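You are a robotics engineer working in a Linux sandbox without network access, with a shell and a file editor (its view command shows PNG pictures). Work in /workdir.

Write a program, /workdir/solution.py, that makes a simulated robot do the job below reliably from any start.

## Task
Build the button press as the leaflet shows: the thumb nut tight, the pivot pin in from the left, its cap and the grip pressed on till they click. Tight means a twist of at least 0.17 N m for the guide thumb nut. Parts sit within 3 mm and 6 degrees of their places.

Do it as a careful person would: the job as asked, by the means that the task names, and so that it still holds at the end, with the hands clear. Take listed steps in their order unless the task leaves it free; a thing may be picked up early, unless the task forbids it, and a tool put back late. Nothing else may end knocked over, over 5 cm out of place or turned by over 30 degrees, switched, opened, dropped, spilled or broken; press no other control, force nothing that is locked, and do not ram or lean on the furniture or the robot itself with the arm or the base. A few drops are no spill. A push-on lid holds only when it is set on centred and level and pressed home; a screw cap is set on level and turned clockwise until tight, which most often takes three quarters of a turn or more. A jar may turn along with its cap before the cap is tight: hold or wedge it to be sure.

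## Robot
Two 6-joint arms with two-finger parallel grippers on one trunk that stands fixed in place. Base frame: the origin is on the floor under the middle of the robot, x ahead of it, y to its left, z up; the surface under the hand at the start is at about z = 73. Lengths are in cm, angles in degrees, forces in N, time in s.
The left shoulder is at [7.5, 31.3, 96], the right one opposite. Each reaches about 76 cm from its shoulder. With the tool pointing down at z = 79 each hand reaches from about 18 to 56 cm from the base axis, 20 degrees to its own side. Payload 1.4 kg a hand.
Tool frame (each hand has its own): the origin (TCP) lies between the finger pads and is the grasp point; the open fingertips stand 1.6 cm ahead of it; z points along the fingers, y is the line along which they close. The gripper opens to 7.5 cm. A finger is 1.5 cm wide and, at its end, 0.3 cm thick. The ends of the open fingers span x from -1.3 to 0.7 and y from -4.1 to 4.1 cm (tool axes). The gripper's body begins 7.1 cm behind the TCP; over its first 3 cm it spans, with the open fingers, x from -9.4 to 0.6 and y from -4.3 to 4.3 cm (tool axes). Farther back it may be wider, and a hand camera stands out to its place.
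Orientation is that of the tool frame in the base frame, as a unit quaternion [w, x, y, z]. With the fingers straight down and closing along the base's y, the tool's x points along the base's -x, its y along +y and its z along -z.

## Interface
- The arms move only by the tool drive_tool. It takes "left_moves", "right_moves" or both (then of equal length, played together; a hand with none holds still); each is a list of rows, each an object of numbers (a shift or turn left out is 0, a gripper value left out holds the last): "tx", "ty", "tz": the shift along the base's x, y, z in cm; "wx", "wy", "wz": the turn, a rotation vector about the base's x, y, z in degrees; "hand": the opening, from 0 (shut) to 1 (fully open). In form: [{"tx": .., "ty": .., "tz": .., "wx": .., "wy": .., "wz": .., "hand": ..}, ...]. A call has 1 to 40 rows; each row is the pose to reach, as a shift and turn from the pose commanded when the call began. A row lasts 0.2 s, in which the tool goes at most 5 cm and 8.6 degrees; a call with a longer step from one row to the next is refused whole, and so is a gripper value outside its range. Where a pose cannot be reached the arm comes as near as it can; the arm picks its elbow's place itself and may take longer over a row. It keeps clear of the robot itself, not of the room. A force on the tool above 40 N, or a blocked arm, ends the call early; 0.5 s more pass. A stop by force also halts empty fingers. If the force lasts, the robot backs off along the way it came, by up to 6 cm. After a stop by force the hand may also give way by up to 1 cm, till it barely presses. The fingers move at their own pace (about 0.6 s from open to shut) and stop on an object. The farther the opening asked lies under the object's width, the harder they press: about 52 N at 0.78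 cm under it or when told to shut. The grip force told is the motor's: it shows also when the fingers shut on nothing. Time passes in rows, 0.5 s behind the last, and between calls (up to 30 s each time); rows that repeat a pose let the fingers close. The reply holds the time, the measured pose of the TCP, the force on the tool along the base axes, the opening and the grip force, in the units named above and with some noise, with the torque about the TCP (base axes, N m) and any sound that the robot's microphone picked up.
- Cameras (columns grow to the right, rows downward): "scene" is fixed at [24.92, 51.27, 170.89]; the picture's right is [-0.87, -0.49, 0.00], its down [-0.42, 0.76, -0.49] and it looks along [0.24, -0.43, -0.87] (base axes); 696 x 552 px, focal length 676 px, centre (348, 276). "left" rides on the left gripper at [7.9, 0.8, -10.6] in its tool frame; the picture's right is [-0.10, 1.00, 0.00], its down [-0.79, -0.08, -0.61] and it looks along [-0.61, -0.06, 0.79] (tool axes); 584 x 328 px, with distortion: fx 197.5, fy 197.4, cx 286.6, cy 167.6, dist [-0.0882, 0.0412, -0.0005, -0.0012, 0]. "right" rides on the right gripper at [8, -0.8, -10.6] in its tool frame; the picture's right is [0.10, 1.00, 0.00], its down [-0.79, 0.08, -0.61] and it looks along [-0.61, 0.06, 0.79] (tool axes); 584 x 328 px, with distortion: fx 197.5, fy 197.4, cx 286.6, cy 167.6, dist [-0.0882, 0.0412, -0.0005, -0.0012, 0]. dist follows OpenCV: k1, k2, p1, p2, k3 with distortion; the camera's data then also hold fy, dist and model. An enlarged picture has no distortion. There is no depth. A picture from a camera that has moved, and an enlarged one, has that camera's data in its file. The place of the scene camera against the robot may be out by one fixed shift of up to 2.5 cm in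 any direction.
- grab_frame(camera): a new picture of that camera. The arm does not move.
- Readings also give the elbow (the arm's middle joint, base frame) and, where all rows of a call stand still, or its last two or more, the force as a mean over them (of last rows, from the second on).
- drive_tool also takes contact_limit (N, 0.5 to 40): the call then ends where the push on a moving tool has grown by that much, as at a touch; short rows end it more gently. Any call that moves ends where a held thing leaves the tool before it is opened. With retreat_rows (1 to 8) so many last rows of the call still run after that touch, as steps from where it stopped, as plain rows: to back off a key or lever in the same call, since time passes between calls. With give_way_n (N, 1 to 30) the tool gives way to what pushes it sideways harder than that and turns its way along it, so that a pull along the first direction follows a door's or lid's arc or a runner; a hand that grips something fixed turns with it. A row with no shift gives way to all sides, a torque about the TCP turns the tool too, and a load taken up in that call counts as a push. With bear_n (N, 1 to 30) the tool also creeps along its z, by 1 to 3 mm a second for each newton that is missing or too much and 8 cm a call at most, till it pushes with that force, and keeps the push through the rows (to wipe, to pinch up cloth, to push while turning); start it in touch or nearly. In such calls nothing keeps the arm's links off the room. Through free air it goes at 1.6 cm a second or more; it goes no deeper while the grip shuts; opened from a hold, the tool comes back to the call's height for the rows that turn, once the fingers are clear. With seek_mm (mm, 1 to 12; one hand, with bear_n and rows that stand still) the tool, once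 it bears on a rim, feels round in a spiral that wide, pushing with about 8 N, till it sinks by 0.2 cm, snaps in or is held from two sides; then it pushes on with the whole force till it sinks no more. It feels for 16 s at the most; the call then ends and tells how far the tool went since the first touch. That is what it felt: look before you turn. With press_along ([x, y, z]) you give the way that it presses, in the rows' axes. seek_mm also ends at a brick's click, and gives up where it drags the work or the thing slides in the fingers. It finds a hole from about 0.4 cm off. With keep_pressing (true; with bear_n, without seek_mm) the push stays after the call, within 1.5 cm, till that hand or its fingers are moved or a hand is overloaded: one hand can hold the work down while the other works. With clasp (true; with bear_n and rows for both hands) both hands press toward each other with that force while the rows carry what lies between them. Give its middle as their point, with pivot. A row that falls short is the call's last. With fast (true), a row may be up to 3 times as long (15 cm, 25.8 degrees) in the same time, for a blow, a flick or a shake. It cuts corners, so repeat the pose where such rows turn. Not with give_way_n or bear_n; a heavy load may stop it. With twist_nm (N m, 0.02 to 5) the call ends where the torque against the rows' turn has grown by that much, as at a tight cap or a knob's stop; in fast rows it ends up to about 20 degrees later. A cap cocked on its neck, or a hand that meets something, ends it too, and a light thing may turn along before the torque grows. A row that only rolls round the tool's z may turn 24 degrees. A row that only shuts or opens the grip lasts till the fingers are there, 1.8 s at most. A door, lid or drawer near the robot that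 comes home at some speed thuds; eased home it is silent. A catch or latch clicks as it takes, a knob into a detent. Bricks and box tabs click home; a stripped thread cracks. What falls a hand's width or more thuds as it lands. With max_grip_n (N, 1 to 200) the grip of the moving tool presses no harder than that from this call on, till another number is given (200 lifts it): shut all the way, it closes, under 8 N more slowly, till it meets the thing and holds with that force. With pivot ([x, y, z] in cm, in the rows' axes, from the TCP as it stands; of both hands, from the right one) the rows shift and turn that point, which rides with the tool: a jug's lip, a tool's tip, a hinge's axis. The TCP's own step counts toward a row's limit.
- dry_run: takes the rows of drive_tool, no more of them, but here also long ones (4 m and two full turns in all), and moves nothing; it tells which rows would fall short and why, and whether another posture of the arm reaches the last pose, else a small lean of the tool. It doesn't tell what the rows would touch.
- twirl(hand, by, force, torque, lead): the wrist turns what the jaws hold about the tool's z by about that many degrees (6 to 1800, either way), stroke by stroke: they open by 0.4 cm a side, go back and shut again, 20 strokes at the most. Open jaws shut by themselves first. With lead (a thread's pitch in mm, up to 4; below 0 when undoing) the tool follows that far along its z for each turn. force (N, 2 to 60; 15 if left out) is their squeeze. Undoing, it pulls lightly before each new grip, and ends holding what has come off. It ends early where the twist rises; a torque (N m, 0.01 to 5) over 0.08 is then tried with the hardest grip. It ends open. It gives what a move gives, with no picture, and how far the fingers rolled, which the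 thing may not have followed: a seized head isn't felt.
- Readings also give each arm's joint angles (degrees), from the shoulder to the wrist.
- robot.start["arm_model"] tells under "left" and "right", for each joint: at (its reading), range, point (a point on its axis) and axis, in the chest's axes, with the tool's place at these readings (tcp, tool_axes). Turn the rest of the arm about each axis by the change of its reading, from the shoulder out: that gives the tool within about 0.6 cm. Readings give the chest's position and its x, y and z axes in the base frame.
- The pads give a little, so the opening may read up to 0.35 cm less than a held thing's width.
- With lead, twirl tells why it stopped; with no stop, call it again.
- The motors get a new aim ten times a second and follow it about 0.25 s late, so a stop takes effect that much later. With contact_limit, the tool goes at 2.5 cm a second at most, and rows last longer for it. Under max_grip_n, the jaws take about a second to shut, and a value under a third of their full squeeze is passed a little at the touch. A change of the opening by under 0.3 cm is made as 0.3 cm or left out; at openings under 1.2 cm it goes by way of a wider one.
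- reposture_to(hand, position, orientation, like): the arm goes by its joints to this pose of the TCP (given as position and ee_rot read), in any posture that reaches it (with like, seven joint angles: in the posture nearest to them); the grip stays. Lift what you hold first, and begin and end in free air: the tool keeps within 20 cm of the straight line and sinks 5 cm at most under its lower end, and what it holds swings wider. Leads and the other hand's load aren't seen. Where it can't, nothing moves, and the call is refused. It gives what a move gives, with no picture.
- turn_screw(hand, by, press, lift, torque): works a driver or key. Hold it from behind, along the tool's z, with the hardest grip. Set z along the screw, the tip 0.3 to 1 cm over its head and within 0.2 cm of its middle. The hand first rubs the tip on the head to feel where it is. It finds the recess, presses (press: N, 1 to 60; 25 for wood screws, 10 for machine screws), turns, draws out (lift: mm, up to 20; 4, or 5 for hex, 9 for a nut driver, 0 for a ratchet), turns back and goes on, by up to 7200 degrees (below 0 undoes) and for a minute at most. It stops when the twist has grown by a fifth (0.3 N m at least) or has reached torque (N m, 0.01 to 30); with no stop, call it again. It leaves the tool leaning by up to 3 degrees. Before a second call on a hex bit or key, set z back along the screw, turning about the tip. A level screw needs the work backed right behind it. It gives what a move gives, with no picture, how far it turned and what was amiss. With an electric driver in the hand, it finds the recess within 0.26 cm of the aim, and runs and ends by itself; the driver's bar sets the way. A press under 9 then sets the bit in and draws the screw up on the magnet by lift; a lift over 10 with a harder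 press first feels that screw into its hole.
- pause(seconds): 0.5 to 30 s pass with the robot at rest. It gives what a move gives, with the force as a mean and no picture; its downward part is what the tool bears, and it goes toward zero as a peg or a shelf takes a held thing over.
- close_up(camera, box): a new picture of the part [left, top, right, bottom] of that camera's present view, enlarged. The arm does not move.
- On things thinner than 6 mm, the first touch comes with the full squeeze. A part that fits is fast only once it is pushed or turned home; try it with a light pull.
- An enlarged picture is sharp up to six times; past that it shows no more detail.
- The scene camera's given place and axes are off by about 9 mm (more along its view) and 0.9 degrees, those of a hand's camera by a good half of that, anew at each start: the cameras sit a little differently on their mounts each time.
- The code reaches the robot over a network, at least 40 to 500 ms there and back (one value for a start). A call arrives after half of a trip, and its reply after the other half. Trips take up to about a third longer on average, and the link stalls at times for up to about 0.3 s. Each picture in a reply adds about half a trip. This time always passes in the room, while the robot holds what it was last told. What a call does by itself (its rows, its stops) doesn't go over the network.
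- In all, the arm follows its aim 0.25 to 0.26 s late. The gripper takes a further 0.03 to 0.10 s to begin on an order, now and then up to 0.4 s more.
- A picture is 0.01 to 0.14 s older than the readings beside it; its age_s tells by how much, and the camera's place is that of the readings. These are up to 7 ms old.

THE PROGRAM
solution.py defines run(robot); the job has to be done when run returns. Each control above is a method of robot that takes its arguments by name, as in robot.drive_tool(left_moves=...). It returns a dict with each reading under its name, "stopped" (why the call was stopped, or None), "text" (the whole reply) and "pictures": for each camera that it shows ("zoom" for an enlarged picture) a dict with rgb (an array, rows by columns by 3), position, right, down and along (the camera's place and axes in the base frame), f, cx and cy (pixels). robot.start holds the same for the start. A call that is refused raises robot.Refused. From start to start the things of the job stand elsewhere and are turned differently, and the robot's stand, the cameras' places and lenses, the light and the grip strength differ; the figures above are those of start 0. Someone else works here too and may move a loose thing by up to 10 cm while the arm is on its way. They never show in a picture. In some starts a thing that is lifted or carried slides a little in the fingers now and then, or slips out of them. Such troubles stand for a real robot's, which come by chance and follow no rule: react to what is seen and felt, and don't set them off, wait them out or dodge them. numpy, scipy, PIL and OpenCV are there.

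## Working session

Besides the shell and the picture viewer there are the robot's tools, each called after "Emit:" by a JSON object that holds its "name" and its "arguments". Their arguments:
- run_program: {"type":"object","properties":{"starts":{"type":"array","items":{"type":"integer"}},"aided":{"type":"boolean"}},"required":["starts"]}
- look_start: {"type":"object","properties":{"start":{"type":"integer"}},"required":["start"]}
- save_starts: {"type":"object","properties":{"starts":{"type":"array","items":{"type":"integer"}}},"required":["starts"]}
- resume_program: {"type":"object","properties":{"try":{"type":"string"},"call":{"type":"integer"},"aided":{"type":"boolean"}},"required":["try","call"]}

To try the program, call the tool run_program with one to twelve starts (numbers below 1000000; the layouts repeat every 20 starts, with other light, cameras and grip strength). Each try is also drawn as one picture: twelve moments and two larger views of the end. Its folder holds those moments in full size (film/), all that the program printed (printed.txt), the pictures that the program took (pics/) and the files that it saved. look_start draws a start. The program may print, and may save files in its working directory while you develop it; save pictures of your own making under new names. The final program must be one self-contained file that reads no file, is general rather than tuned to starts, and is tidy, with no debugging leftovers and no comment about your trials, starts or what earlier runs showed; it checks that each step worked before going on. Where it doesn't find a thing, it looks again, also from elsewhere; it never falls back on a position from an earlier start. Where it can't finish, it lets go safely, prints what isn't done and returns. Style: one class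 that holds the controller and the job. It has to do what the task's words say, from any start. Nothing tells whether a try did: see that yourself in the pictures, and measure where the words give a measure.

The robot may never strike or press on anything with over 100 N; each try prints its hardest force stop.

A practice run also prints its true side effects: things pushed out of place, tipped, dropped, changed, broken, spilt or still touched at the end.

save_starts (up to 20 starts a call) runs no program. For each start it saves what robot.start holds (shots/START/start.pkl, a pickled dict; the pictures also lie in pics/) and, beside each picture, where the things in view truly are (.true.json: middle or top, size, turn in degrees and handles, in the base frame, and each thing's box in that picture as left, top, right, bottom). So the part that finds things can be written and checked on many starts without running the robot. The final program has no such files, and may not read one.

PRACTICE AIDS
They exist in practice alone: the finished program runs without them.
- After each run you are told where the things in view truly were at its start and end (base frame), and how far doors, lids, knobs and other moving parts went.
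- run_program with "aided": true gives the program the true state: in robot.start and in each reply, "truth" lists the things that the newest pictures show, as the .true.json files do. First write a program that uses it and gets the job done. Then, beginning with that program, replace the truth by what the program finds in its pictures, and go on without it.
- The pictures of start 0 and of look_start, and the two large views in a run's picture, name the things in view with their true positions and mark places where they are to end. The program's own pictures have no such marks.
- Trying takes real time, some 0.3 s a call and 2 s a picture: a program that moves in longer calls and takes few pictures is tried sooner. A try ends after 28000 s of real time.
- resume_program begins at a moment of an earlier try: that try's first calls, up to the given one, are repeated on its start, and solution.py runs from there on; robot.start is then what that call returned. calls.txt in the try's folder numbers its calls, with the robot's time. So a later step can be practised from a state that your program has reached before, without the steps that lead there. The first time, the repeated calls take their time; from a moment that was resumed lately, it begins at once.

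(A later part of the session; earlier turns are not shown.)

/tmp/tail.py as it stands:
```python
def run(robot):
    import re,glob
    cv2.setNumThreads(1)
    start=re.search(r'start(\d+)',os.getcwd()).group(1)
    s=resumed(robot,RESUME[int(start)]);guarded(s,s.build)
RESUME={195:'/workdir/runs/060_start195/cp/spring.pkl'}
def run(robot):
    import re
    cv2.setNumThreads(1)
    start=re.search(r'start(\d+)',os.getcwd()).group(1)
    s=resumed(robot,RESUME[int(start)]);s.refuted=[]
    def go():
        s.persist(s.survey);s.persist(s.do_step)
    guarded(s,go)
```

Emit:
{"name": "run_program", "arguments": {"starts": [208,216,217,218,219,220,221,222,223,224,225,226], "aided": true}}

```text
start 208: the program ran to its end; ended at 3219 s after 1731 calls; force stops 0; side effects: none; picture: runs/063_start208/film.png
truly, at the start (base frame, cm): press frame middle [53.9, 0.5, 85.1], turned -90.0 degrees; lower die middle [53.8, 25.8, 76.4], turned -57.0 degrees; guide bush middle [68.0, 18.2, 74.8], turned 65.0 degrees; return spring middle [33.0, 36.1, 74.2], turned -37.0 degrees; press ram middle [43.0, 35.0, 78.0], turned 120.0 degrees; press lever middle [34.7, -15.4, 74.0], turned 28.0 degrees; pivot pin middle [50.9, 30.4, 77.0], turned -57.0 degrees; edge guide middle [55.4, -22.5, 74.1], turned -77.0 degrees; pivot cap middle [61.3, -16.2, 73.8], turned 31.0 degrees; lever grip middle [42.0, -30.2, 74.4], turned 123.0 degrees; guide thumb nut middle [45.2, -18.1, 73.9], turned -73.0 degrees; die block middle [50.9, 30.4, 74.6], turned -57.0 degrees
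truly, at the end (base frame, cm): press frame middle [53.9, 0.5, 85.1], turned -90.0 degrees; lower die middle [49.6, 2.2, 78.9], turned 149.0 degrees; guide bush middle [49.6, 2.3, 89.5], turned 38.0 degrees; return spring middle [49.7, 2.3, 92.5], turned -94.0 degrees; press ram middle [49.6, 2.3, 89.7], turned 80.0 degrees; press lever middle [47.7, 2.2, 95.7], turned 90.0 degrees; pivot pin middle [55.2, 2.4, 95.7], turned 0.0 degrees; edge guide middle [49.7, -4.1, 79.8], turned -90.0 degrees; pivot cap middle [55.2, -0.6, 95.7], turned 0.0 degrees; lever grip middle [38.7, 2.2, 95.6], turned 90.0 degrees; guide thumb nut middle [49.7, -4.4, 80.2], turned 105.0 degrees
Trying again, as the lever slipped out of the right hand
Trying again, as the grip is beside its place
Trying again, as the grip is beside its place
Trying again, as the grip slipped out of the left hand
The press is built.

start 216: the program ran to its end; ended at 1941 s after 1107 calls; force stops 0; side effects: none; picture: runs/063_start216/film.png
truly, at the start (base frame, cm): press frame middle [55.1, -12.9, 85.1], turned -2.0 degrees; lower die middle [51.3, 4.0, 76.4], turned -94.0 degrees; guide bush middle [50.9, 24.2, 74.8], turned 82.0 degrees; return spring middle [36.5, 13.7, 74.2], turned -118.0 degrees; press ram middle [38.2, 28.6, 78.0], turned -142.0 degrees; press lever middle [34.6, -31.0, 74.0], turned -6.0 degrees; pivot pin middle [51.8, 9.5, 77.0], turned -94.0 degrees; edge guide middle [27.6, -13.2, 74.1], turned 139.0 degrees; pivot cap middle [37.8, -13.0, 73.8], turned 56.0 degrees; lever grip middle [30.7, -46.8, 74.4], turned 118.0 degrees; guide thumb nut middle [47.7, -42.8, 73.9], turned 169.0 degrees; die block middle [51.8, 9.5, 74.6], turned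 -94.0 degrees; leaflet middle [71.0, 21.1, 86.3], turned -86.0 degrees
truly, at the end (base frame, cm): press frame middle [47.9, -12.8, 85.1], turned -89.0 degrees; lower die middle [43.6, -11.1, 78.9], turned 26.0 degrees; guide bush middle [43.6, -11.0, 89.5], turned 55.0 degrees; return spring middle [43.6, -11.0, 92.5], turned -159.0 degrees; press ram middle [43.6, -11.0, 89.7], turned 161.0 degrees; press lever middle [41.7, -11.1, 95.7], turned -90.0 degrees; pivot pin middle [49.2, -10.9, 95.7], turned 1.0 degrees; edge guide middle [43.7, -17.4, 79.8], turned -89.0 degrees; pivot cap middle [49.3, -13.8, 95.7], turned 1.0 degrees; lever grip middle [32.7, -11.2, 95.6], turned -90.0 degrees; guide thumb nut middle [43.8, -17.7, 80.2], turned -160.0 degrees
Trying again, as the right hand was stopped on its way
The press is built.

start 217: the program ran to its end; ended at 1977 s after 1019 calls; force stops 0; side effects: none; picture: runs/063_start217/film.png
truly, at the start (base frame, cm): press frame middle [46.9, -14.5, 85.1], turned 179.0 degrees; lower die middle [50.1, 7.4, 76.4], turned -98.0 degrees; guide bush middle [29.4, -17.5, 74.8], turned -23.0 degrees; return spring middle [58.7, -0.2, 74.2], turned -152.0 degrees; press ram middle [43.1, 24.6, 78.0], turned 123.0 degrees; press lever middle [30.1, -39.1, 74.0], turned -28.0 degrees; pivot pin middle [50.9, 12.9, 77.0], turned -98.0 degrees; edge guide middle [42.3, -54.4, 74.1], turned -64.0 degrees; pivot cap middle [32.9, -23.1, 73.8], turned 143.0 degrees; lever grip middle [53.5, -41.7, 74.4], turned 109.0 degrees; guide thumb nut middle [45.8, -47.0, 73.9], turned -127.0 degrees; pink coat button middle [56.2, 48.2, 74.2], turned 146.0 degrees; blue coat button middle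 [56.3, 52.5, 74.2], turned -82.0 degrees; black coat button middle [60.5, 48.1, 74.2], turned 12.0 degrees; teal coat button middle [60.3, 52.4, 74.2], turned -28.0 degrees; shallow button tray middle [60.5, 52.5, 73.8], turned -90.0 degrees
truly, at the end (base frame, cm): press frame middle [47.9, -10.3, 85.1], turned -87.0 degrees; lower die middle [43.6, -8.8, 78.9], turned 16.0 degrees; guide bush middle [43.5, -8.8, 89.5], turned -72.0 degrees; return spring middle [43.5, -8.7, 92.5], turned -174.0 degrees; press ram middle [43.5, -8.7, 89.7], turned 86.0 degrees; press lever middle [41.6, -9.0, 95.7], turned -87.0 degrees; pivot pin middle [49.1, -8.4, 95.7], turned 3.0 degrees; edge guide middle [43.9, -15.1, 79.8], turned -86.0 degrees; pivot cap middle [49.3, -11.3, 95.7], turned 3.0 degrees; lever grip middle [32.6, -9.5, 95.6], turned -88.0 degrees; guide thumb nut middle [44.0, -15.4, 80.2], turned 152.0 degrees
Trying again, as the lever does not sit well
The press is built.

start 218: the program ran to its end; ended at 1800 s after 979 calls; force stops 0; side effects: none; picture: runs/063_start218/film.png
truly, at the start (base frame, cm): press frame middle [53.6, -2.4, 85.1], turned -102.0 degrees; lower die middle [49.3, 17.4, 76.4], turned -82.0 degrees; guide bush middle [36.8, 33.0, 74.8], turned 23.0 degrees; return spring middle [46.7, 36.9, 74.2], turned -70.0 degrees; press ram middle [51.6, 29.2, 78.0], turned -165.0 degrees; press lever middle [39.0, -27.8, 74.0], turned 2.0 degrees; pivot pin middle [48.6, 22.8, 77.0], turned -82.0 degrees; edge guide middle [60.3, -23.8, 74.1], turned -103.0 degrees; pivot cap middle [44.7, -29.8, 73.8], turned 30.0 degrees; lever grip middle [51.6, -43.5, 74.4], turned 59.0 degrees; guide thumb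 nut middle [32.1, -35.0, 73.9], turned -27.0 degrees; torn waist middle [39.0, -76.0, 74.7], turned -90.0 degrees; die block middle [48.6, 22.8, 74.6], turned -82.0 degrees
truly, at the end (base frame, cm): press frame middle [46.5, -6.4, 85.1], turned -82.0 degrees; lower die middle [42.1, -5.2, 78.9], turned -104.0 degrees; guide bush middle [42.0, -5.2, 89.5], turned -7.0 degrees; return spring middle [42.0, -5.2, 92.5], turned -85.0 degrees; press ram middle [42.0, -5.2, 89.7], turned 153.0 degrees; press lever middle [40.1, -5.6, 95.7], turned -82.0 degrees; pivot pin middle [47.5, -4.3, 95.7], turned -172.0 degrees; edge guide middle [42.9, -11.5, 79.8], turned -82.0 degrees; pivot cap middle [48.0, -7.3, 95.7], turned 8.0 degrees; lever grip middle [31.2, -6.8, 95.6], turned -83.0 degrees; guide thumb nut middle [43.0, -11.8, 80.2], turned 17.0 degrees
The press is built.

start 219: the program ran to its end; ended at 1963 s after 989 calls; force stops 0; side effects: none; picture: runs/063_start219/film.png
truly, at the start (base frame, cm): press frame middle [41.7, -12.4, 85.1], turned 168.0 degrees; lower die middle [61.4, 9.6, 76.4], turned -81.0 degrees; guide bush middle [39.7, 4.0, 74.8], turned -93.0 degrees; return spring middle [34.8, 3.8, 74.2], turned 170.0 degrees; press ram middle [40.5, 27.2, 78.0], turned -113.0 degrees; press lever middle [41.2, -38.8, 74.0], turned 21.0 degrees; pivot pin middle [60.5, 15.0, 77.0], turned -81.0 degrees; edge guide middle [69.0, -23.4, 74.1], turned -55.0 degrees; pivot cap middle [51.3, -32.2, 73.8], turned -121.0 degrees; lever grip middle [53.2, -45.6, 74.4], turned 103.0 degrees; guide thumb nut middle [59.7, -33.7, 73.9], turned 80.0 degrees; die block middle [60.5, 15.0, 74.6], turned -81.0 degrees
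truly, at the end (base frame, cm): press frame middle [47.7, -11.7, 85.1], turned -87.0 degrees; lower die middle [43.4, -10.2, 78.9], turned 2.0 degrees; guide bush middle [43.3, -10.1, 89.5], turned -138.0 degrees; return spring middle [43.2, -10.0, 92.5], turned 134.0 degrees; press ram middle [43.3, -10.1, 89.7], turned -160.0 degrees; press lever middle [41.4, -10.2, 95.7], turned -87.0 degrees; pivot pin middle [48.9, -9.7, 95.7], turned 3.0 degrees; edge guide middle [43.7, -16.3, 79.8], turned -87.0 degrees; pivot cap middle [49.1, -12.7, 95.7], turned -177.0 degrees; lever grip middle [32.4, -10.6, 95.6], turned -87.0 degrees; guide thumb nut middle [43.7, -16.7, 80.2], turned 129.0 degrees
The press is built.

start 220: the program ran to its end; ended at 1924 s after 1025 calls; force stops 0; side effects: none; picture: runs/063_start220/film.png
truly, at the start (base frame, cm): press frame middle [53.7, 4.1, 85.1], turned -170.0 degrees; lower die middle [50.7, 23.6, 76.4], turned -101.0 degrees; guide bush middle [65.9, 26.4, 74.8], turned -135.0 degrees; return spring middle [32.4, 13.0, 74.2], turned -112.0 degrees; press ram middle [35.1, 36.2, 78.0], turned 2.0 degrees; press lever middle [40.7, -22.8, 74.0], turned -1.0 degrees; pivot pin middle [51.8, 29.0, 77.0], turned -101.0 degrees; edge guide middle [58.5, -18.9, 74.1], turned -127.0 degrees; pivot cap middle [46.7, -23.6, 73.8], turned -147.0 degrees; lever grip middle [43.1, -39.2, 74.4], turned 68.0 degrees; guide thumb nut middle [49.5, -29.1, 73.9], turned 0.0 degrees; torn waist middle [39.0, -71.0, 74.7], turned -90.0 degrees; die block middle [51.8, 29.0, 74.6], turned -101.0 degrees; new waist middle [50.0, -71.0, 74.7], turned -90.0 degrees
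truly, at the end (base frame, cm): press frame middle [45.2, -6.4, 85.1], turned -85.0 degrees; lower die middle [40.8, -5.0, 78.9], turned -158.0 degrees; guide bush middle [40.7, -5.0, 89.5], turned -157.0 degrees; return spring middle [40.6, -5.0, 92.5], turned -151.0 degrees; press ram middle [40.7, -4.9, 89.7], turned -75.0 degrees; press lever middle [38.8, -5.3, 95.7], turned -84.0 degrees; pivot pin middle [46.3, -4.5, 95.7], turned -175.0 degrees; edge guide middle [41.2, -11.3, 79.8], turned -86.0 degrees; pivot cap middle [46.5, -7.4, 95.7], turned -175.0 degrees; lever grip middle [29.8, -6.2, 95.6], turned -94.0 degrees; guide thumb nut middle [41.3, -11.6, 80.2], turned 19.0 degrees
Trying again, as the lever slipped out of the right hand
Trying again, as the guide slipped out of the right hand
The press is built.

start 221: the program ran to its end; ended at 1722 s after 1065 calls; force stops 0; side effects: none; picture: runs/063_start221/film.png
truly, at the start (base frame, cm): press frame middle [51.7, -5.7, 85.1], turned -13.0 degrees; lower die middle [53.2, 13.9, 76.4], turned -87.0 degrees; guide bush middle [45.1, 13.9, 74.8], turned -98.0 degrees; return spring middle [61.7, 10.2, 74.2], turned 133.0 degrees; press ram middle [41.1, 29.5, 78.0], turned -163.0 degrees; press lever middle [35.7, -30.1, 74.0], turned 11.0 degrees; pivot pin middle [53.0, 19.4, 77.0], turned -87.0 degrees; edge guide middle [73.7, -26.5, 74.1], turned -77.0 degrees; pivot cap middle [52.7, -29.3, 73.8], turned 89.0 degrees; lever grip middle [46.2, -32.4, 74.4], turned 27.0 degrees; guide thumb nut middle [61.5, -23.9, 73.9], turned -149.0 degrees; pink coat button middle [61.2, 53.2, 74.2], turned 146.0 degrees; blue coat button middle [61.3, 57.5, 74.2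], turned -82.0 degrees
truly, at the end (base frame, cm): press frame middle [48.8, -6.2, 85.1], turned -77.0 degrees; lower die middle [44.3, -5.5, 78.9], turned 34.0 degrees; guide bush middle [44.2, -5.4, 89.5], turned -122.0 degrees; return spring middle [44.1, -5.4, 92.5], turned 106.0 degrees; press ram middle [44.1, -5.4, 89.7], turned 152.0 degrees; press lever middle [42.3, -5.9, 95.7], turned -77.0 degrees; pivot pin middle [49.6, -4.1, 95.7], turned 13.0 degrees; edge guide middle [45.6, -11.6, 79.8], turned -77.0 degrees; pivot cap middle [50.3, -7.0, 95.7], turned 13.0 degrees; lever grip middle [33.5, -8.0, 95.6], turned -78.0 degrees; guide thumb nut middle [45.7, -11.9, 80.2], turned -94.0 degrees
The press is built.

start 222: the program ran to its end; ended at 1751 s after 916 calls; force stops 0; side effects: none; picture: runs/063_start222/film.png
truly, at the start (base frame, cm): press frame middle [55.3, -4.8, 85.1], turned -90.0 degrees; lower die middle [60.2, 15.4, 76.4], turned -63.0 degrees; guide bush middle [36.0, 6.5, 74.8], turned -124.0 degrees; return spring middle [46.9, 12.0, 74.2], turned -127.0 degrees; press ram middle [37.9, 29.9, 78.0], turned -144.0 degrees; press lever middle [43.3, -29.5, 74.0], turned 17.0 degrees; pivot pin middle [57.7, 20.2, 77.0], turned -63.0 degrees; edge guide middle [33.1, -31.0, 74.1], turned 118.0 degrees; pivot cap middle [65.2, -19.9, 73.8], turned -95.0 degrees; lever grip middle [56.0, -34.9, 74.4], turned 178.0 degrees; guide thumb nut middle [50.7, -23.4, 73.9], turned -113.0 degrees; torn waist middle [39.0, -76.0, 74.7], turned -90.0 degrees; pink coat button middle [61.2, 58.2, 74.2], turned 146.0 degrees; new waist middle [50.0, -76.0, 74.7], turned -90.0 degrees
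truly, at the end (base frame, cm): press frame middle [47.1, -6.6, 85.1], turned -84.0 degrees; lower die middle [42.7, -5.3, 78.9], turned 44.0 degrees; guide bush middle [42.7, -5.3, 89.5], turned -164.0 degrees; return spring middle [42.6, -5.3, 92.5], turned -118.0 degrees; press ram middle [42.6, -5.3, 89.7], turned 167.0 degrees; press lever middle [40.7, -5.6, 95.7], turned -84.0 degrees; pivot pin middle [48.2, -4.6, 95.7], turned 6.0 degrees; edge guide middle [43.3, -11.6, 79.8], turned -84.0 degrees; pivot cap middle [48.5, -7.5, 95.7], turned -174.0 degrees; lever grip middle [31.8, -6.6, 95.6], turned -85.0 degrees; guide thumb nut middle [43.4, -11.9, 80.2], turned -96.0 degrees
The press is built.

start 223: the program ran to its end; ended at 1578 s after 821 calls; force stops 0; side effects: none; picture: runs/063_start223/film.png
truly, at the start (base frame, cm): press frame middle [49.3, -12.7, 85.1], turned -87.0 degrees; lower die middle [45.3, 7.1, 76.4], turned -87.0 degrees; guide bush middle [34.0, 21.4, 74.8], turned -100.0 degrees; return spring middle [29.9, -4.2, 74.2], turned 41.0 degrees; press ram middle [52.9, 21.7, 78.0], turned 144.0 degrees; press lever middle [34.8, -25.6, 74.0], turned -2.0 degrees; pivot pin middle [45.1, 12.6, 77.0], turned -87.0 degrees; edge guide middle [39.9, -54.3, 74.1], turned -12.0 degrees; pivot cap middle [49.3, -30.1, 73.8], turned 38.0 degrees; lever grip middle [56.9, -38.7, 74.4], turned 19.0 degrees; guide thumb nut middle [32.7, -42.9, 73.9], turned -13.0 degrees; pink coat button middle [56.2, 48.2, 74.2], turned 146.0 degrees; blue coat button middle [56.3, 52.5, 74.2], turned -82.0 degrees; black coat button middle [60.5, 48.1, 74.2], turned 12.0 degrees; teal coat button middle [60.3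, 52.4, 74.2], turned -28.0 degrees; die block middle [45.1, 12.6, 74.6], turned -87.0 degrees
truly, at the end (base frame, cm): press frame middle [49.3, -12.7, 85.1], turned -87.0 degrees; lower die middle [45.0, -11.2, 78.9], turned 26.0 degrees; guide bush middle [45.0, -11.2, 89.5], turned -146.0 degrees; return spring middle [45.0, -11.2, 92.5], turned -7.0 degrees; press ram middle [44.9, -11.1, 89.7], turned 107.0 degrees; press lever middle [43.0, -11.4, 95.7], turned -87.0 degrees; pivot pin middle [50.6, -10.8, 95.7], turned 3.0 degrees; edge guide middle [45.2, -17.5, 79.8], turned -87.0 degrees; pivot cap middle [50.7, -13.8, 95.7], turned 3.0 degrees; lever grip middle [34.0, -11.8, 95.6], turned 137.0 degrees; guide thumb nut middle [45.3, -17.8, 80.2], turned 35.0 degrees
The press is built.

start 224: the program ran to its end; ended at 2013 s after 1123 calls; force stops 0; side effects: none; picture: runs/063_start224/film.png
truly, at the start (base frame, cm): press frame middle [52.7, -7.7, 85.1], turned 168.0 degrees; lower die middle [55.6, 12.5, 76.4], turned -73.0 degrees; guide bush middle [37.9, 23.2, 74.8], turned -123.0 degrees; return spring middle [35.0, 4.1, 74.2], turned -68.0 degrees; press ram middle [67.5, 24.3, 78.0], turned -103.0 degrees; press lever middle [36.9, -27.3, 74.0], turned 2.0 degrees; pivot pin middle [53.9, 17.8, 77.0], turned -73.0 degrees; edge guide middle [72.0, -46.7, 74.1], turned 36.0 degrees; pivot cap middle [54.9, -26.8, 73.8], turned 25.0 degrees; lever grip middle [58.3, -35.4, 74.4], turned -27.0 degrees; guide thumb nut middle [45.7, -26.8, 73.9], turned -115.0 degrees
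truly, at the end (base frame, cm): press frame middle [47.3, -10.6, 85.1], turned -89.0 degrees; lower die middle [43.0, -8.8, 78.9], turned -97.0 degrees; guide bush middle [42.9, -8.8, 89.5], turned -129.0 degrees; return spring middle [42.8, -8.8, 92.5], turned 62.0 degrees; press ram middle [42.9, -8.8, 89.7], turned -139.0 degrees; press lever middle [41.0, -8.9, 95.7], turned -89.0 degrees; pivot pin middle [48.5, -8.7, 95.7], turned 1.0 degrees; edge guide middle [43.1, -15.2, 79.8], turned -90.0 degrees; pivot cap middle [48.6, -11.6, 95.7], turned 1.0 degrees; lever grip middle [32.0, -9.0, 95.6], turned -90.0 degrees; guide thumb nut middle [43.1, -15.5, 80.2], turned -98.0 degrees
Trying again, as the grip slipped out of the right hand
The press is built.

start 225: the program ran to its end; ended at 2041 s after 1313 calls; force stops 0; side effects: none; picture: runs/063_start225/film.png
truly, at the start (base frame, cm): press frame middle [63.6, -10.0, 85.1], turned -15.0 degrees; lower die middle [61.2, 9.7, 76.4], turned -84.0 degrees; guide bush middle [33.8, 4.1, 74.8], turned -1.0 degrees; return spring middle [36.3, 32.0, 74.2], turned 33.0 degrees; press ram middle [46.9, 33.1, 78.0], turned -10.0 degrees; press lever middle [42.7, -19.4, 74.0], turned -5.0 degrees; pivot pin middle [60.6, 15.1, 77.0], turned -84.0 degrees; edge guide middle [52.9, -29.7, 74.1], turned -59.0 degrees; pivot cap middle [35.1, -29.2, 73.8], turned 150.0 degrees; lever grip middle [38.6, -41.7, 74.4], turned -132.0 degrees; guide thumb nut middle [43.2, -34.5, 73.9], turned -172.0 degrees; pink coat button middle [61.2, 58.2, 74.2], turned 146.0 degrees
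truly, at the end (base frame, cm): press frame middle [47.4, -9.9, 85.1], turned -80.0 degrees; lower die middle [42.8, -9.0, 78.9], turned 23.0 degrees; guide bush middle [42.8, -8.9, 89.5], turned -40.0 degrees; return spring middle [42.8, -8.9, 92.5], turned -7.0 degrees; press ram middle [42.8, -8.9, 89.7], turned -60.0 degrees; press lever middle [40.9, -9.3, 95.7], turned -79.0 degrees; edge guide middle [44.0, -15.2, 79.8], turned -79.0 degrees; pivot cap middle [48.9, -10.8, 95.7], turned 10.0 degrees; lever grip middle [32.1, -11.0, 95.6], turned 101.0 degrees; guide thumb nut middle [44.1, -15.5, 80.2], turned -127.0 degrees
Trying again, as the ram is nowhere to be seen
The press is built.

start 226: the program ran to its end; ended at 2156 s after 968 calls; force stops 0; side effects: none; picture: runs/063_start226/film.png
truly, at the start (base frame, cm): press frame middle [59.2, -26.2, 85.1], turned -12.0 degrees; lower die middle [55.7, 4.3, 76.4], turned -79.0 degrees; guide bush middle [41.4, 5.5, 74.8], turned 66.0 degrees; return spring middle [28.6, -5.5, 74.2], turned 37.0 degrees; press ram middle [46.2, 13.4, 78.0], turned 60.0 degrees; press lever middle [35.6, -31.1, 74.0], turned 3.0 degrees; pivot pin middle [54.7, 9.7, 77.0], turned -79.0 degrees; edge guide middle [66.3, -48.2, 74.1], turned -58.0 degrees; pivot cap middle [41.0, -17.9, 73.8], turned -30.0 degrees; lever grip middle [37.1, -48.1, 74.4], turned -71.0 degrees; guide thumb nut middle [52.3, -43.8, 73.9], turned 140.0 degrees; pink coat button middle [56.2, 43.2, 74.2], turned 146.0 degrees; blue coat button middle [56.3, 47.5, 74.2], turned -82.0 degrees; black coat button middle [60.5, 43.1, 74.2], turned 12.0 degrees; teal coat button middle [60.3, 47.4, 74.2], turned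 -28.0 degrees; shallow button tray middle [60.5, 47.5, 73.8], turned -90.0 degrees
truly, at the end (base frame, cm): press frame middle [46.0, -13.6, 85.1], turned -88.0 degrees; lower die middle [41.7, -12.0, 78.9], turned -87.0 degrees; guide bush middle [41.6, -12.0, 89.5], turned 17.0 degrees; return spring middle [41.6, -12.1, 92.5], turned -13.0 degrees; press ram middle [41.6, -12.1, 89.7], turned 37.0 degrees; press lever middle [39.7, -11.9, 95.7], turned -88.0 degrees; pivot pin middle [47.2, -11.7, 95.7], turned 2.0 degrees; edge guide middle [41.8, -18.2, 79.8], turned -88.0 degrees; pivot cap middle [47.3, -14.6, 95.7], turned 2.0 degrees; lever grip middle [30.7, -12.2, 95.6], turned -89.0 degrees; guide thumb nut middle [41.9, -18.5, 80.2], turned 176.0 degrees
The press is built.
```

```bash
cd /workdir; grep -v "^   v\|settle in\|shoving" runs/063_start208/log.txt | cut -c1-200 | head -40; echo ...; grep -n "STEP grip" runs/063_start208/log.txt | head -3
```

```text
[#4 t=10 real=45 cpu=12] find_frame [] None
[#31 t=98 real=162 cpu=27] take_bearings [] None
[#76 t=231 real=687 cpu=126] inspect_loose ['cap'] None
[#79 t=241 real=695 cpu=126] inspect_loose ['spring'] None
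[#82 t=251 real=704 cpu=127] inspect_loose ['nut'] None
[#136 t=331 real=800 cpu=137] inspect_loose ['bush'] None
[#136 t=331 real=800 cpu=137] survey 90 pics; sought ['die', 'guide', 'nut', 'bush', 'spring', 'ram', 'lever', 'pin', 'cap', 'grip', 'block'] errors {} frame [ 54.49   1.39 -89.16] ([53.9, 0.5], -90.0
[#137 t=331 real=803 cpu=138] CHECKPOINT ready call 137
[#150 t=338 real=831 cpu=143] survey 12 pics; sought [] errors {} frame [ 54.49   1.38 -89.17] ([53.9, 0.5], -90.0, 0)
[#150 t=338 real=834 cpu=144] plan lever right 0 w 1.6 skew 0 cost 0.1 (array([ 48.7 , -42.36]), array([0., 0., 1.]))
[#162 t=371 real=849 cpu=145] take right lever True gap 1.58 [ 23.  31. 118.  32.   0. -84.]
   ! #163 drive_tool stopped in row 8 (right hand): the held thing left the tool; the commanded pose is now the measured one ['stopped in row 8 (right hand): the held thing left the tool; the commande
[#164 t=381 real=878 cpu=151] forget ['lever'] None
[#164 t=381 real=878 cpu=151] CHECKPOINT fail_travel_164 call 164
[#164 t=381 real=878 cpu=151] set_down TROUBLE the lever slipped out of the right hand
[#164 t=381 real=878 cpu=151] recover [Lost('the lever slipped out of the right hand')] None
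[#180 t=409 real=929 cpu=163] refute ['lever'] None
[#180 t=409 real=929 cpu=163] inspect_loose ['lever'] None
[#338 t=633 real=1241 cpu=231] STEP die
[#338 t=633 real=1241 cpu=232] plan die left 35 w 2.4 skew 0 cost 2.2 None
[#351 t=656 real=1255 cpu=232] take left die True gap 2.24 [ -21.   51.   88.   35.   34. -101.]
   #377 rub_in [-0.19 -0.13  1.35] -> [ 0.03 -0.02  0.24 -0.53  0.13 -0.24] lag [-0.4 -1.1 -0.3 -0.6] [0.4 1.1 0.8 1. ]
[#377 t=722 real=1316 cpu=240] enter ['left'] None
   #378 lower [ 0.03 -0.02  0.24] -> [ 0.01  0.01  0.01 -0.18  0.27  0.07] lag [-0.4 -1.1 -0.3 -0.6] [0.4 1.1 0.8 1. ]
[#378 t=724 real=1318 cpu=240] lower ['left'] True
[#385 t=732 real=1325 cpu=241] leave ['left'] None
[#389 t=740 real=1332 cpu=242] see_seated ['die'] True
[#389 t=740 real=1332 cpu=242] DONE die (array([ 0.05, -0.05,  5.9 ]), 0, 149.0)
[#389 t=740 real=1332 cpu=242] CHECKPOINT die call 389
[#404 t=768 real=1360 cpu=252] inspect_loose ['lever'] None
[#404 t=768 real=1360 cpu=252] survey 13 pics; sought ['lever'] errors {} frame [ 54.38   1.43 -89.13] ([53.9, 0.5], -90.0, 0)
[#404 t=768 real=1360 cpu=252] STEP guide
[#404 t=768 real=1360 cpu=252] plan guide right 0 w 4.4 skew 0 cost 3.7 (array([ 44.76, -52.25]), array([0., 0., 1.]))
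[#415 t=790 real=1375 cpu=254] take right guide True gap 4.36 [18. 67. 52. 62.  0. 87.]
[#421 t=811 real=1396 cpu=258] set_down ['right'] None
[#421 t=811 real=1396 cpu=258] plan guide right 25 w 4.4 skew 0 cost 1.2 None
[#432 t=832 real=1409 cpu=259] take right guide True gap 4.38 [-41.  53.  88.  39.  24. -93.]
   #453 rub_in [-0.04 -0.02  2.47] -> [-0.04 -0.1   0.99 -0.02 -0.95  0.13] lag [-0.3 -1.  -0.4 -1.1] [0.4 0.9 0.6 0.2]
[#453 t=883 real=1481 cpu=268] enter ['right'] None
   #454 lower [-0.04 -0.1   0.99] -> [-0.11 -0.06  0.12  0.18 -0.41  0.06] lag [-0.3 -1.  -0.4 -1.1] [0.4 0.9 0.6 0.2]
...
491:[#1043 t=2218 real=3147 cpu=420] STEP grip
809:[#1492 t=2773 real=4091 cpu=482] STEP grip
869:[#1583 t=2924 real=4272 cpu=498] STEP grip
```

```bash
cd /workdir; grep -n -B8 -A3 "stopped on its way" runs/063_start216/log.txt | cut -c1-330 | head -40; echo; grep -n -B30 "TROUBLE lever" runs/063_start217/log.txt | cut -c1-170 | tail -34; echo; grep -n -B25 "nowhere" runs/063_start225/log.txt | cut -c1-170 | head -60
```

```text
156-   v227 cap loose 0.63 [-0.13  0.06 -0.08]
157-[#331 t=475 real=1015 cpu=146] survey 11 pics; sought [] errors {} frame [ 47.85 -13.39 -86.63] ([47.6, -13.2], -86.0, 0)
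158-[#331 t=475 real=1015 cpu=146] STEP guide
159-[#331 t=475 real=1015 cpu=146] plan guide right 20 w 4.4 skew 0 cost 1.3 None
160-   ! #333 drive_tool None ["right hand out of reach, approached as far as the arm can: row 3 (row 3: the arm would meet the robot's body; short by 0.5 cm and 0.0 degrees)"]
161-   ! #336 drive_tool None ["right hand out of reach, approached as far as the arm can: row 14 (row 14: the arm would meet the robot's body; short by 0.7 cm and 0.0 degrees)"]
162-   ! #339 drive_tool None ["right hand out of reach, approached as far as the arm can: row 14 (row 14: the arm would meet the robot's body; short by 0.6 cm and 0.0 degrees)"]
163-[#340 t=507 real=1029 cpu=147] CHECKPOINT fail_travel_340 call 340
164:[#340 t=507 real=1029 cpu=147] TROUBLE guide the right hand was stopped on its way
165:[#340 t=507 real=1029 cpu=147] recover [Trouble('the right hand was stopped on its way')] None
166-   v228 scene frame ok 0.55 [ 0.   -0.   -0.    0.    0.   -0.01]
167-   v230 grip loose 0.77 [ 0.   -0.01 -0.  ]
168-   v231 spring loose 0.65 [-0.01  0.   -0.05]

392-   #651 dip [-0.24  0.01  2.29] -> [ 0.15 -0.18  1.   -0.96 -0.27 -0.39] lag [-0.3 -0.6 -0.7 -0.7] [0.  1.  0.3 0.4]
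393-   #652 lower [ 0.15 -0.18  1.  ] -> [ 0.2  -0.18 -0.11 -1.14 -0.79 -0.04] lag [-0.3 -0.6 -0.7 -0.7] [0.  1.  0.3 0.4]
394-[#652 t=1362 real=2266 cpu=281] lower ['right'] True
395-   v316 right frame ok 0.53 [ 0.   -0.   -0.   -0.   -0.   -0.01]
396-   v317 right held True 0.56 [-0.   -0.01  0.02] [ 0.14  0.11 -0.03]
397-   v318 left frame ok 0.68 [ 0.  0.  0.  0.  0. -0.]
398-   v319 left held True 0.82 [ 0.02  0.15 -0.01] [-0.32  0.05 -0.03]
399-   settle in 7 [0.22 0.22 0.23 0.11 0.19 0.41 0.37 0.15]
400-   v320 right frame ok 0.55 [ 0. -0. -0.  0.  0. -0.]
401-   v321 right held True 0.51 [-0.   -0.01 -0.01] [0.06 0.07 0.02]
402-   v322 left frame ok 0.67 [0. 0. 0. 0. 0. 0.]
403-   v323 left held True 0.83 [0.01 0.06 0.01] [-0.01  0.01 -0.04]
404-   settle in 5 [0.21 0.25 0.14 0.28 0.14 0.05 0.05]
405-   #673 lay [ 0.05 -0.    0.28] -> [-0.08  0.19  0.12  0.19  0.3   0.05] lag [-0.2 -1.3 -0.6 -0.9] [0.1 1.  0.6 0.4]
406-   v324 right frame ok 0.54 [-0. -0.  0. -0. -0.  0.]
407-   v325 right held True 0.54 [-0.01 -0.01  0.01] [0.1  0.14 0.03]
408-   v326 left frame ok 0.70 [ 0.  0.  0.  0. -0.  0.]
409-   v327 left held True 0.84 [0.03 0.11 0.05] [ 0.06 -0.03 -0.12]
410-   settle in 5 [0.3  0.19 0.15 0.17 0.18 0.14 0.14]
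411-   #684 lay [0.02 0.09 0.4 ] -> [ 0.11  0.09  0.14  0.24 -0.    0.12] lag [-0.2 -1.3 -0.6 -0.9] [0.1 0.9 0.6 0.4]
412-   v328 right frame ok 0.56 [-0. -0.  0. -0.  0.  0.]
413-   v329 right held True 0.55 [-0.01 -0.03 -0.03] [-0.18  0.05  0.05]
414-   v330 left frame ok 0.68 [ 0.  0. -0. -0. -0. -0.]
415-   v331 left held True 0.82 [0.01 0.03 0.04] [-0.01  0.02 -0.05]
416-[#691 t=1396 real=2320 cpu=284] leave ['right'] None
417-   v332 right frame ok 0.50 [ 0.03 -0.   -0.01  0.    0.   -0.01]
418-   v333 right focus lever True 0.51 [-0.04 -0.38 -0.11 -0.6   0.23  1.52]
419-   v334 right frame ok 0.55 [-0.01  0.01  0.01 -0.    0.    0.01]
420-   v335 right focus lever True 0.61 [-0.04 -0.42 -0.08 -0.98  0.3   1.64]
421-[#699 t=1413 real=2335 cpu=287] see_seated ['lever'] False
422:[#699 t=1413 real=2335 cpu=287] TROUBLE lever the lever does not sit well

1-   v1 scene frame ok 0.57 [ 0.24  0.64  0.02 -0.01  0.01  0.  ]
2-[#4 t=9 real=65 cpu=11] find_frame [] None
3-   v2 scene frame ok 0.59 [ 0.    0.02  0.   -0.    0.   -0.01]
4-   v5 right frame ok 0.64 [ 0.07 -0.22  0.02 -0.    0.    0.01]
5-   v6 right frame ok 0.65 [-0.16 -0.32 -0.13  0.01  0.01  0.35]
6-   v7 right frame ok 0.67 [-0.15 -0.02 -0.06  0.03  0.01  0.02]
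7-   v8 right frame ok 0.68 [ 0.02 -0.02 -0.04  0.01  0.05 -0.01]
8-   v9 right frame ok 0.69 [ 0.03  0.02 -0.02  0.02 -0.    0.  ]
9-   v11 left frame ok 0.66 [-0.28  0.42  0.   -0.   -0.    0.49]
10-   v12 left frame ok 0.63 [-0.02  0.02 -0.05 -0.05  0.03  0.02]
11-   v13 left frame ok 0.61 [-0.07  0.13 -0.06 -0.04 -0.    0.16]
12-   v14 left frame ok 0.71 [ 0.02 -0.11  0.05 -0.    0.05 -0.12]
13-   v15 left frame ok 0.62 [ 0.02 -0.03 -0.02 -0.01  0.   -0.04]
14-   v16 scene frame ok 0.58 [ 0.   -0.01 -0.   -0.    0.   -0.01]
15-[#31 t=76 real=158 cpu=24] take_bearings [] None
16-   v18 scene frame ok 0.58 [ 0. -0. -0. -0. -0. -0.]
17-[#113 t=187 real=572 cpu=91] refute ['ram'] None
18-[#113 t=187 real=572 cpu=91] inspect_loose ['ram'] None
19-[#115 t=192 real=578 cpu=92] inspect_loose ['die'] None
20-[#117 t=194 real=581 cpu=92] inspect_loose ['pin'] None
21:[#358 t=490 real=1250 cpu=277] recover [Trouble('the ram is nowhere to be seen')] None
```

```bash
cd /workdir; ls; wc -l src/*.py; ls runs | tail -15; cat build.py
```

```text
build.py
dev
pics
res.sh
runs
shots
solution.py
src
start0
   253 src/a_space.py
   325 src/b_vision.py
   322 src/c_things.py
   693 src/d_core.py
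   305 src/e_find.py
   596 src/f_parts.py
   154 src/g_haul.py
   390 src/h_job.py
  3038 total
062_start213
062_start214
062_start215
063_start208
063_start216
063_start217
063_start218
063_start219
063_start220
063_start221
063_start222
063_start223
063_start224
063_start225
063_start226
#!/usr/bin/env python3
"""build.py [tail.py]: src/*.py -> dev/sol.py and solution.py (with the dev tail if given)"""
import sys,glob
code=''.join(open(f).read() for f in sorted(glob.glob('/workdir/src/*.py')))
open('/workdir/dev/sol.py','w').write(code)
if len(sys.argv)>1: code+='\n\n'+open('/workdir/dev/spy.py').read()+'\n'+open(sys.argv[1]).read()
open('/workdir/solution.py','w').write(code)
```

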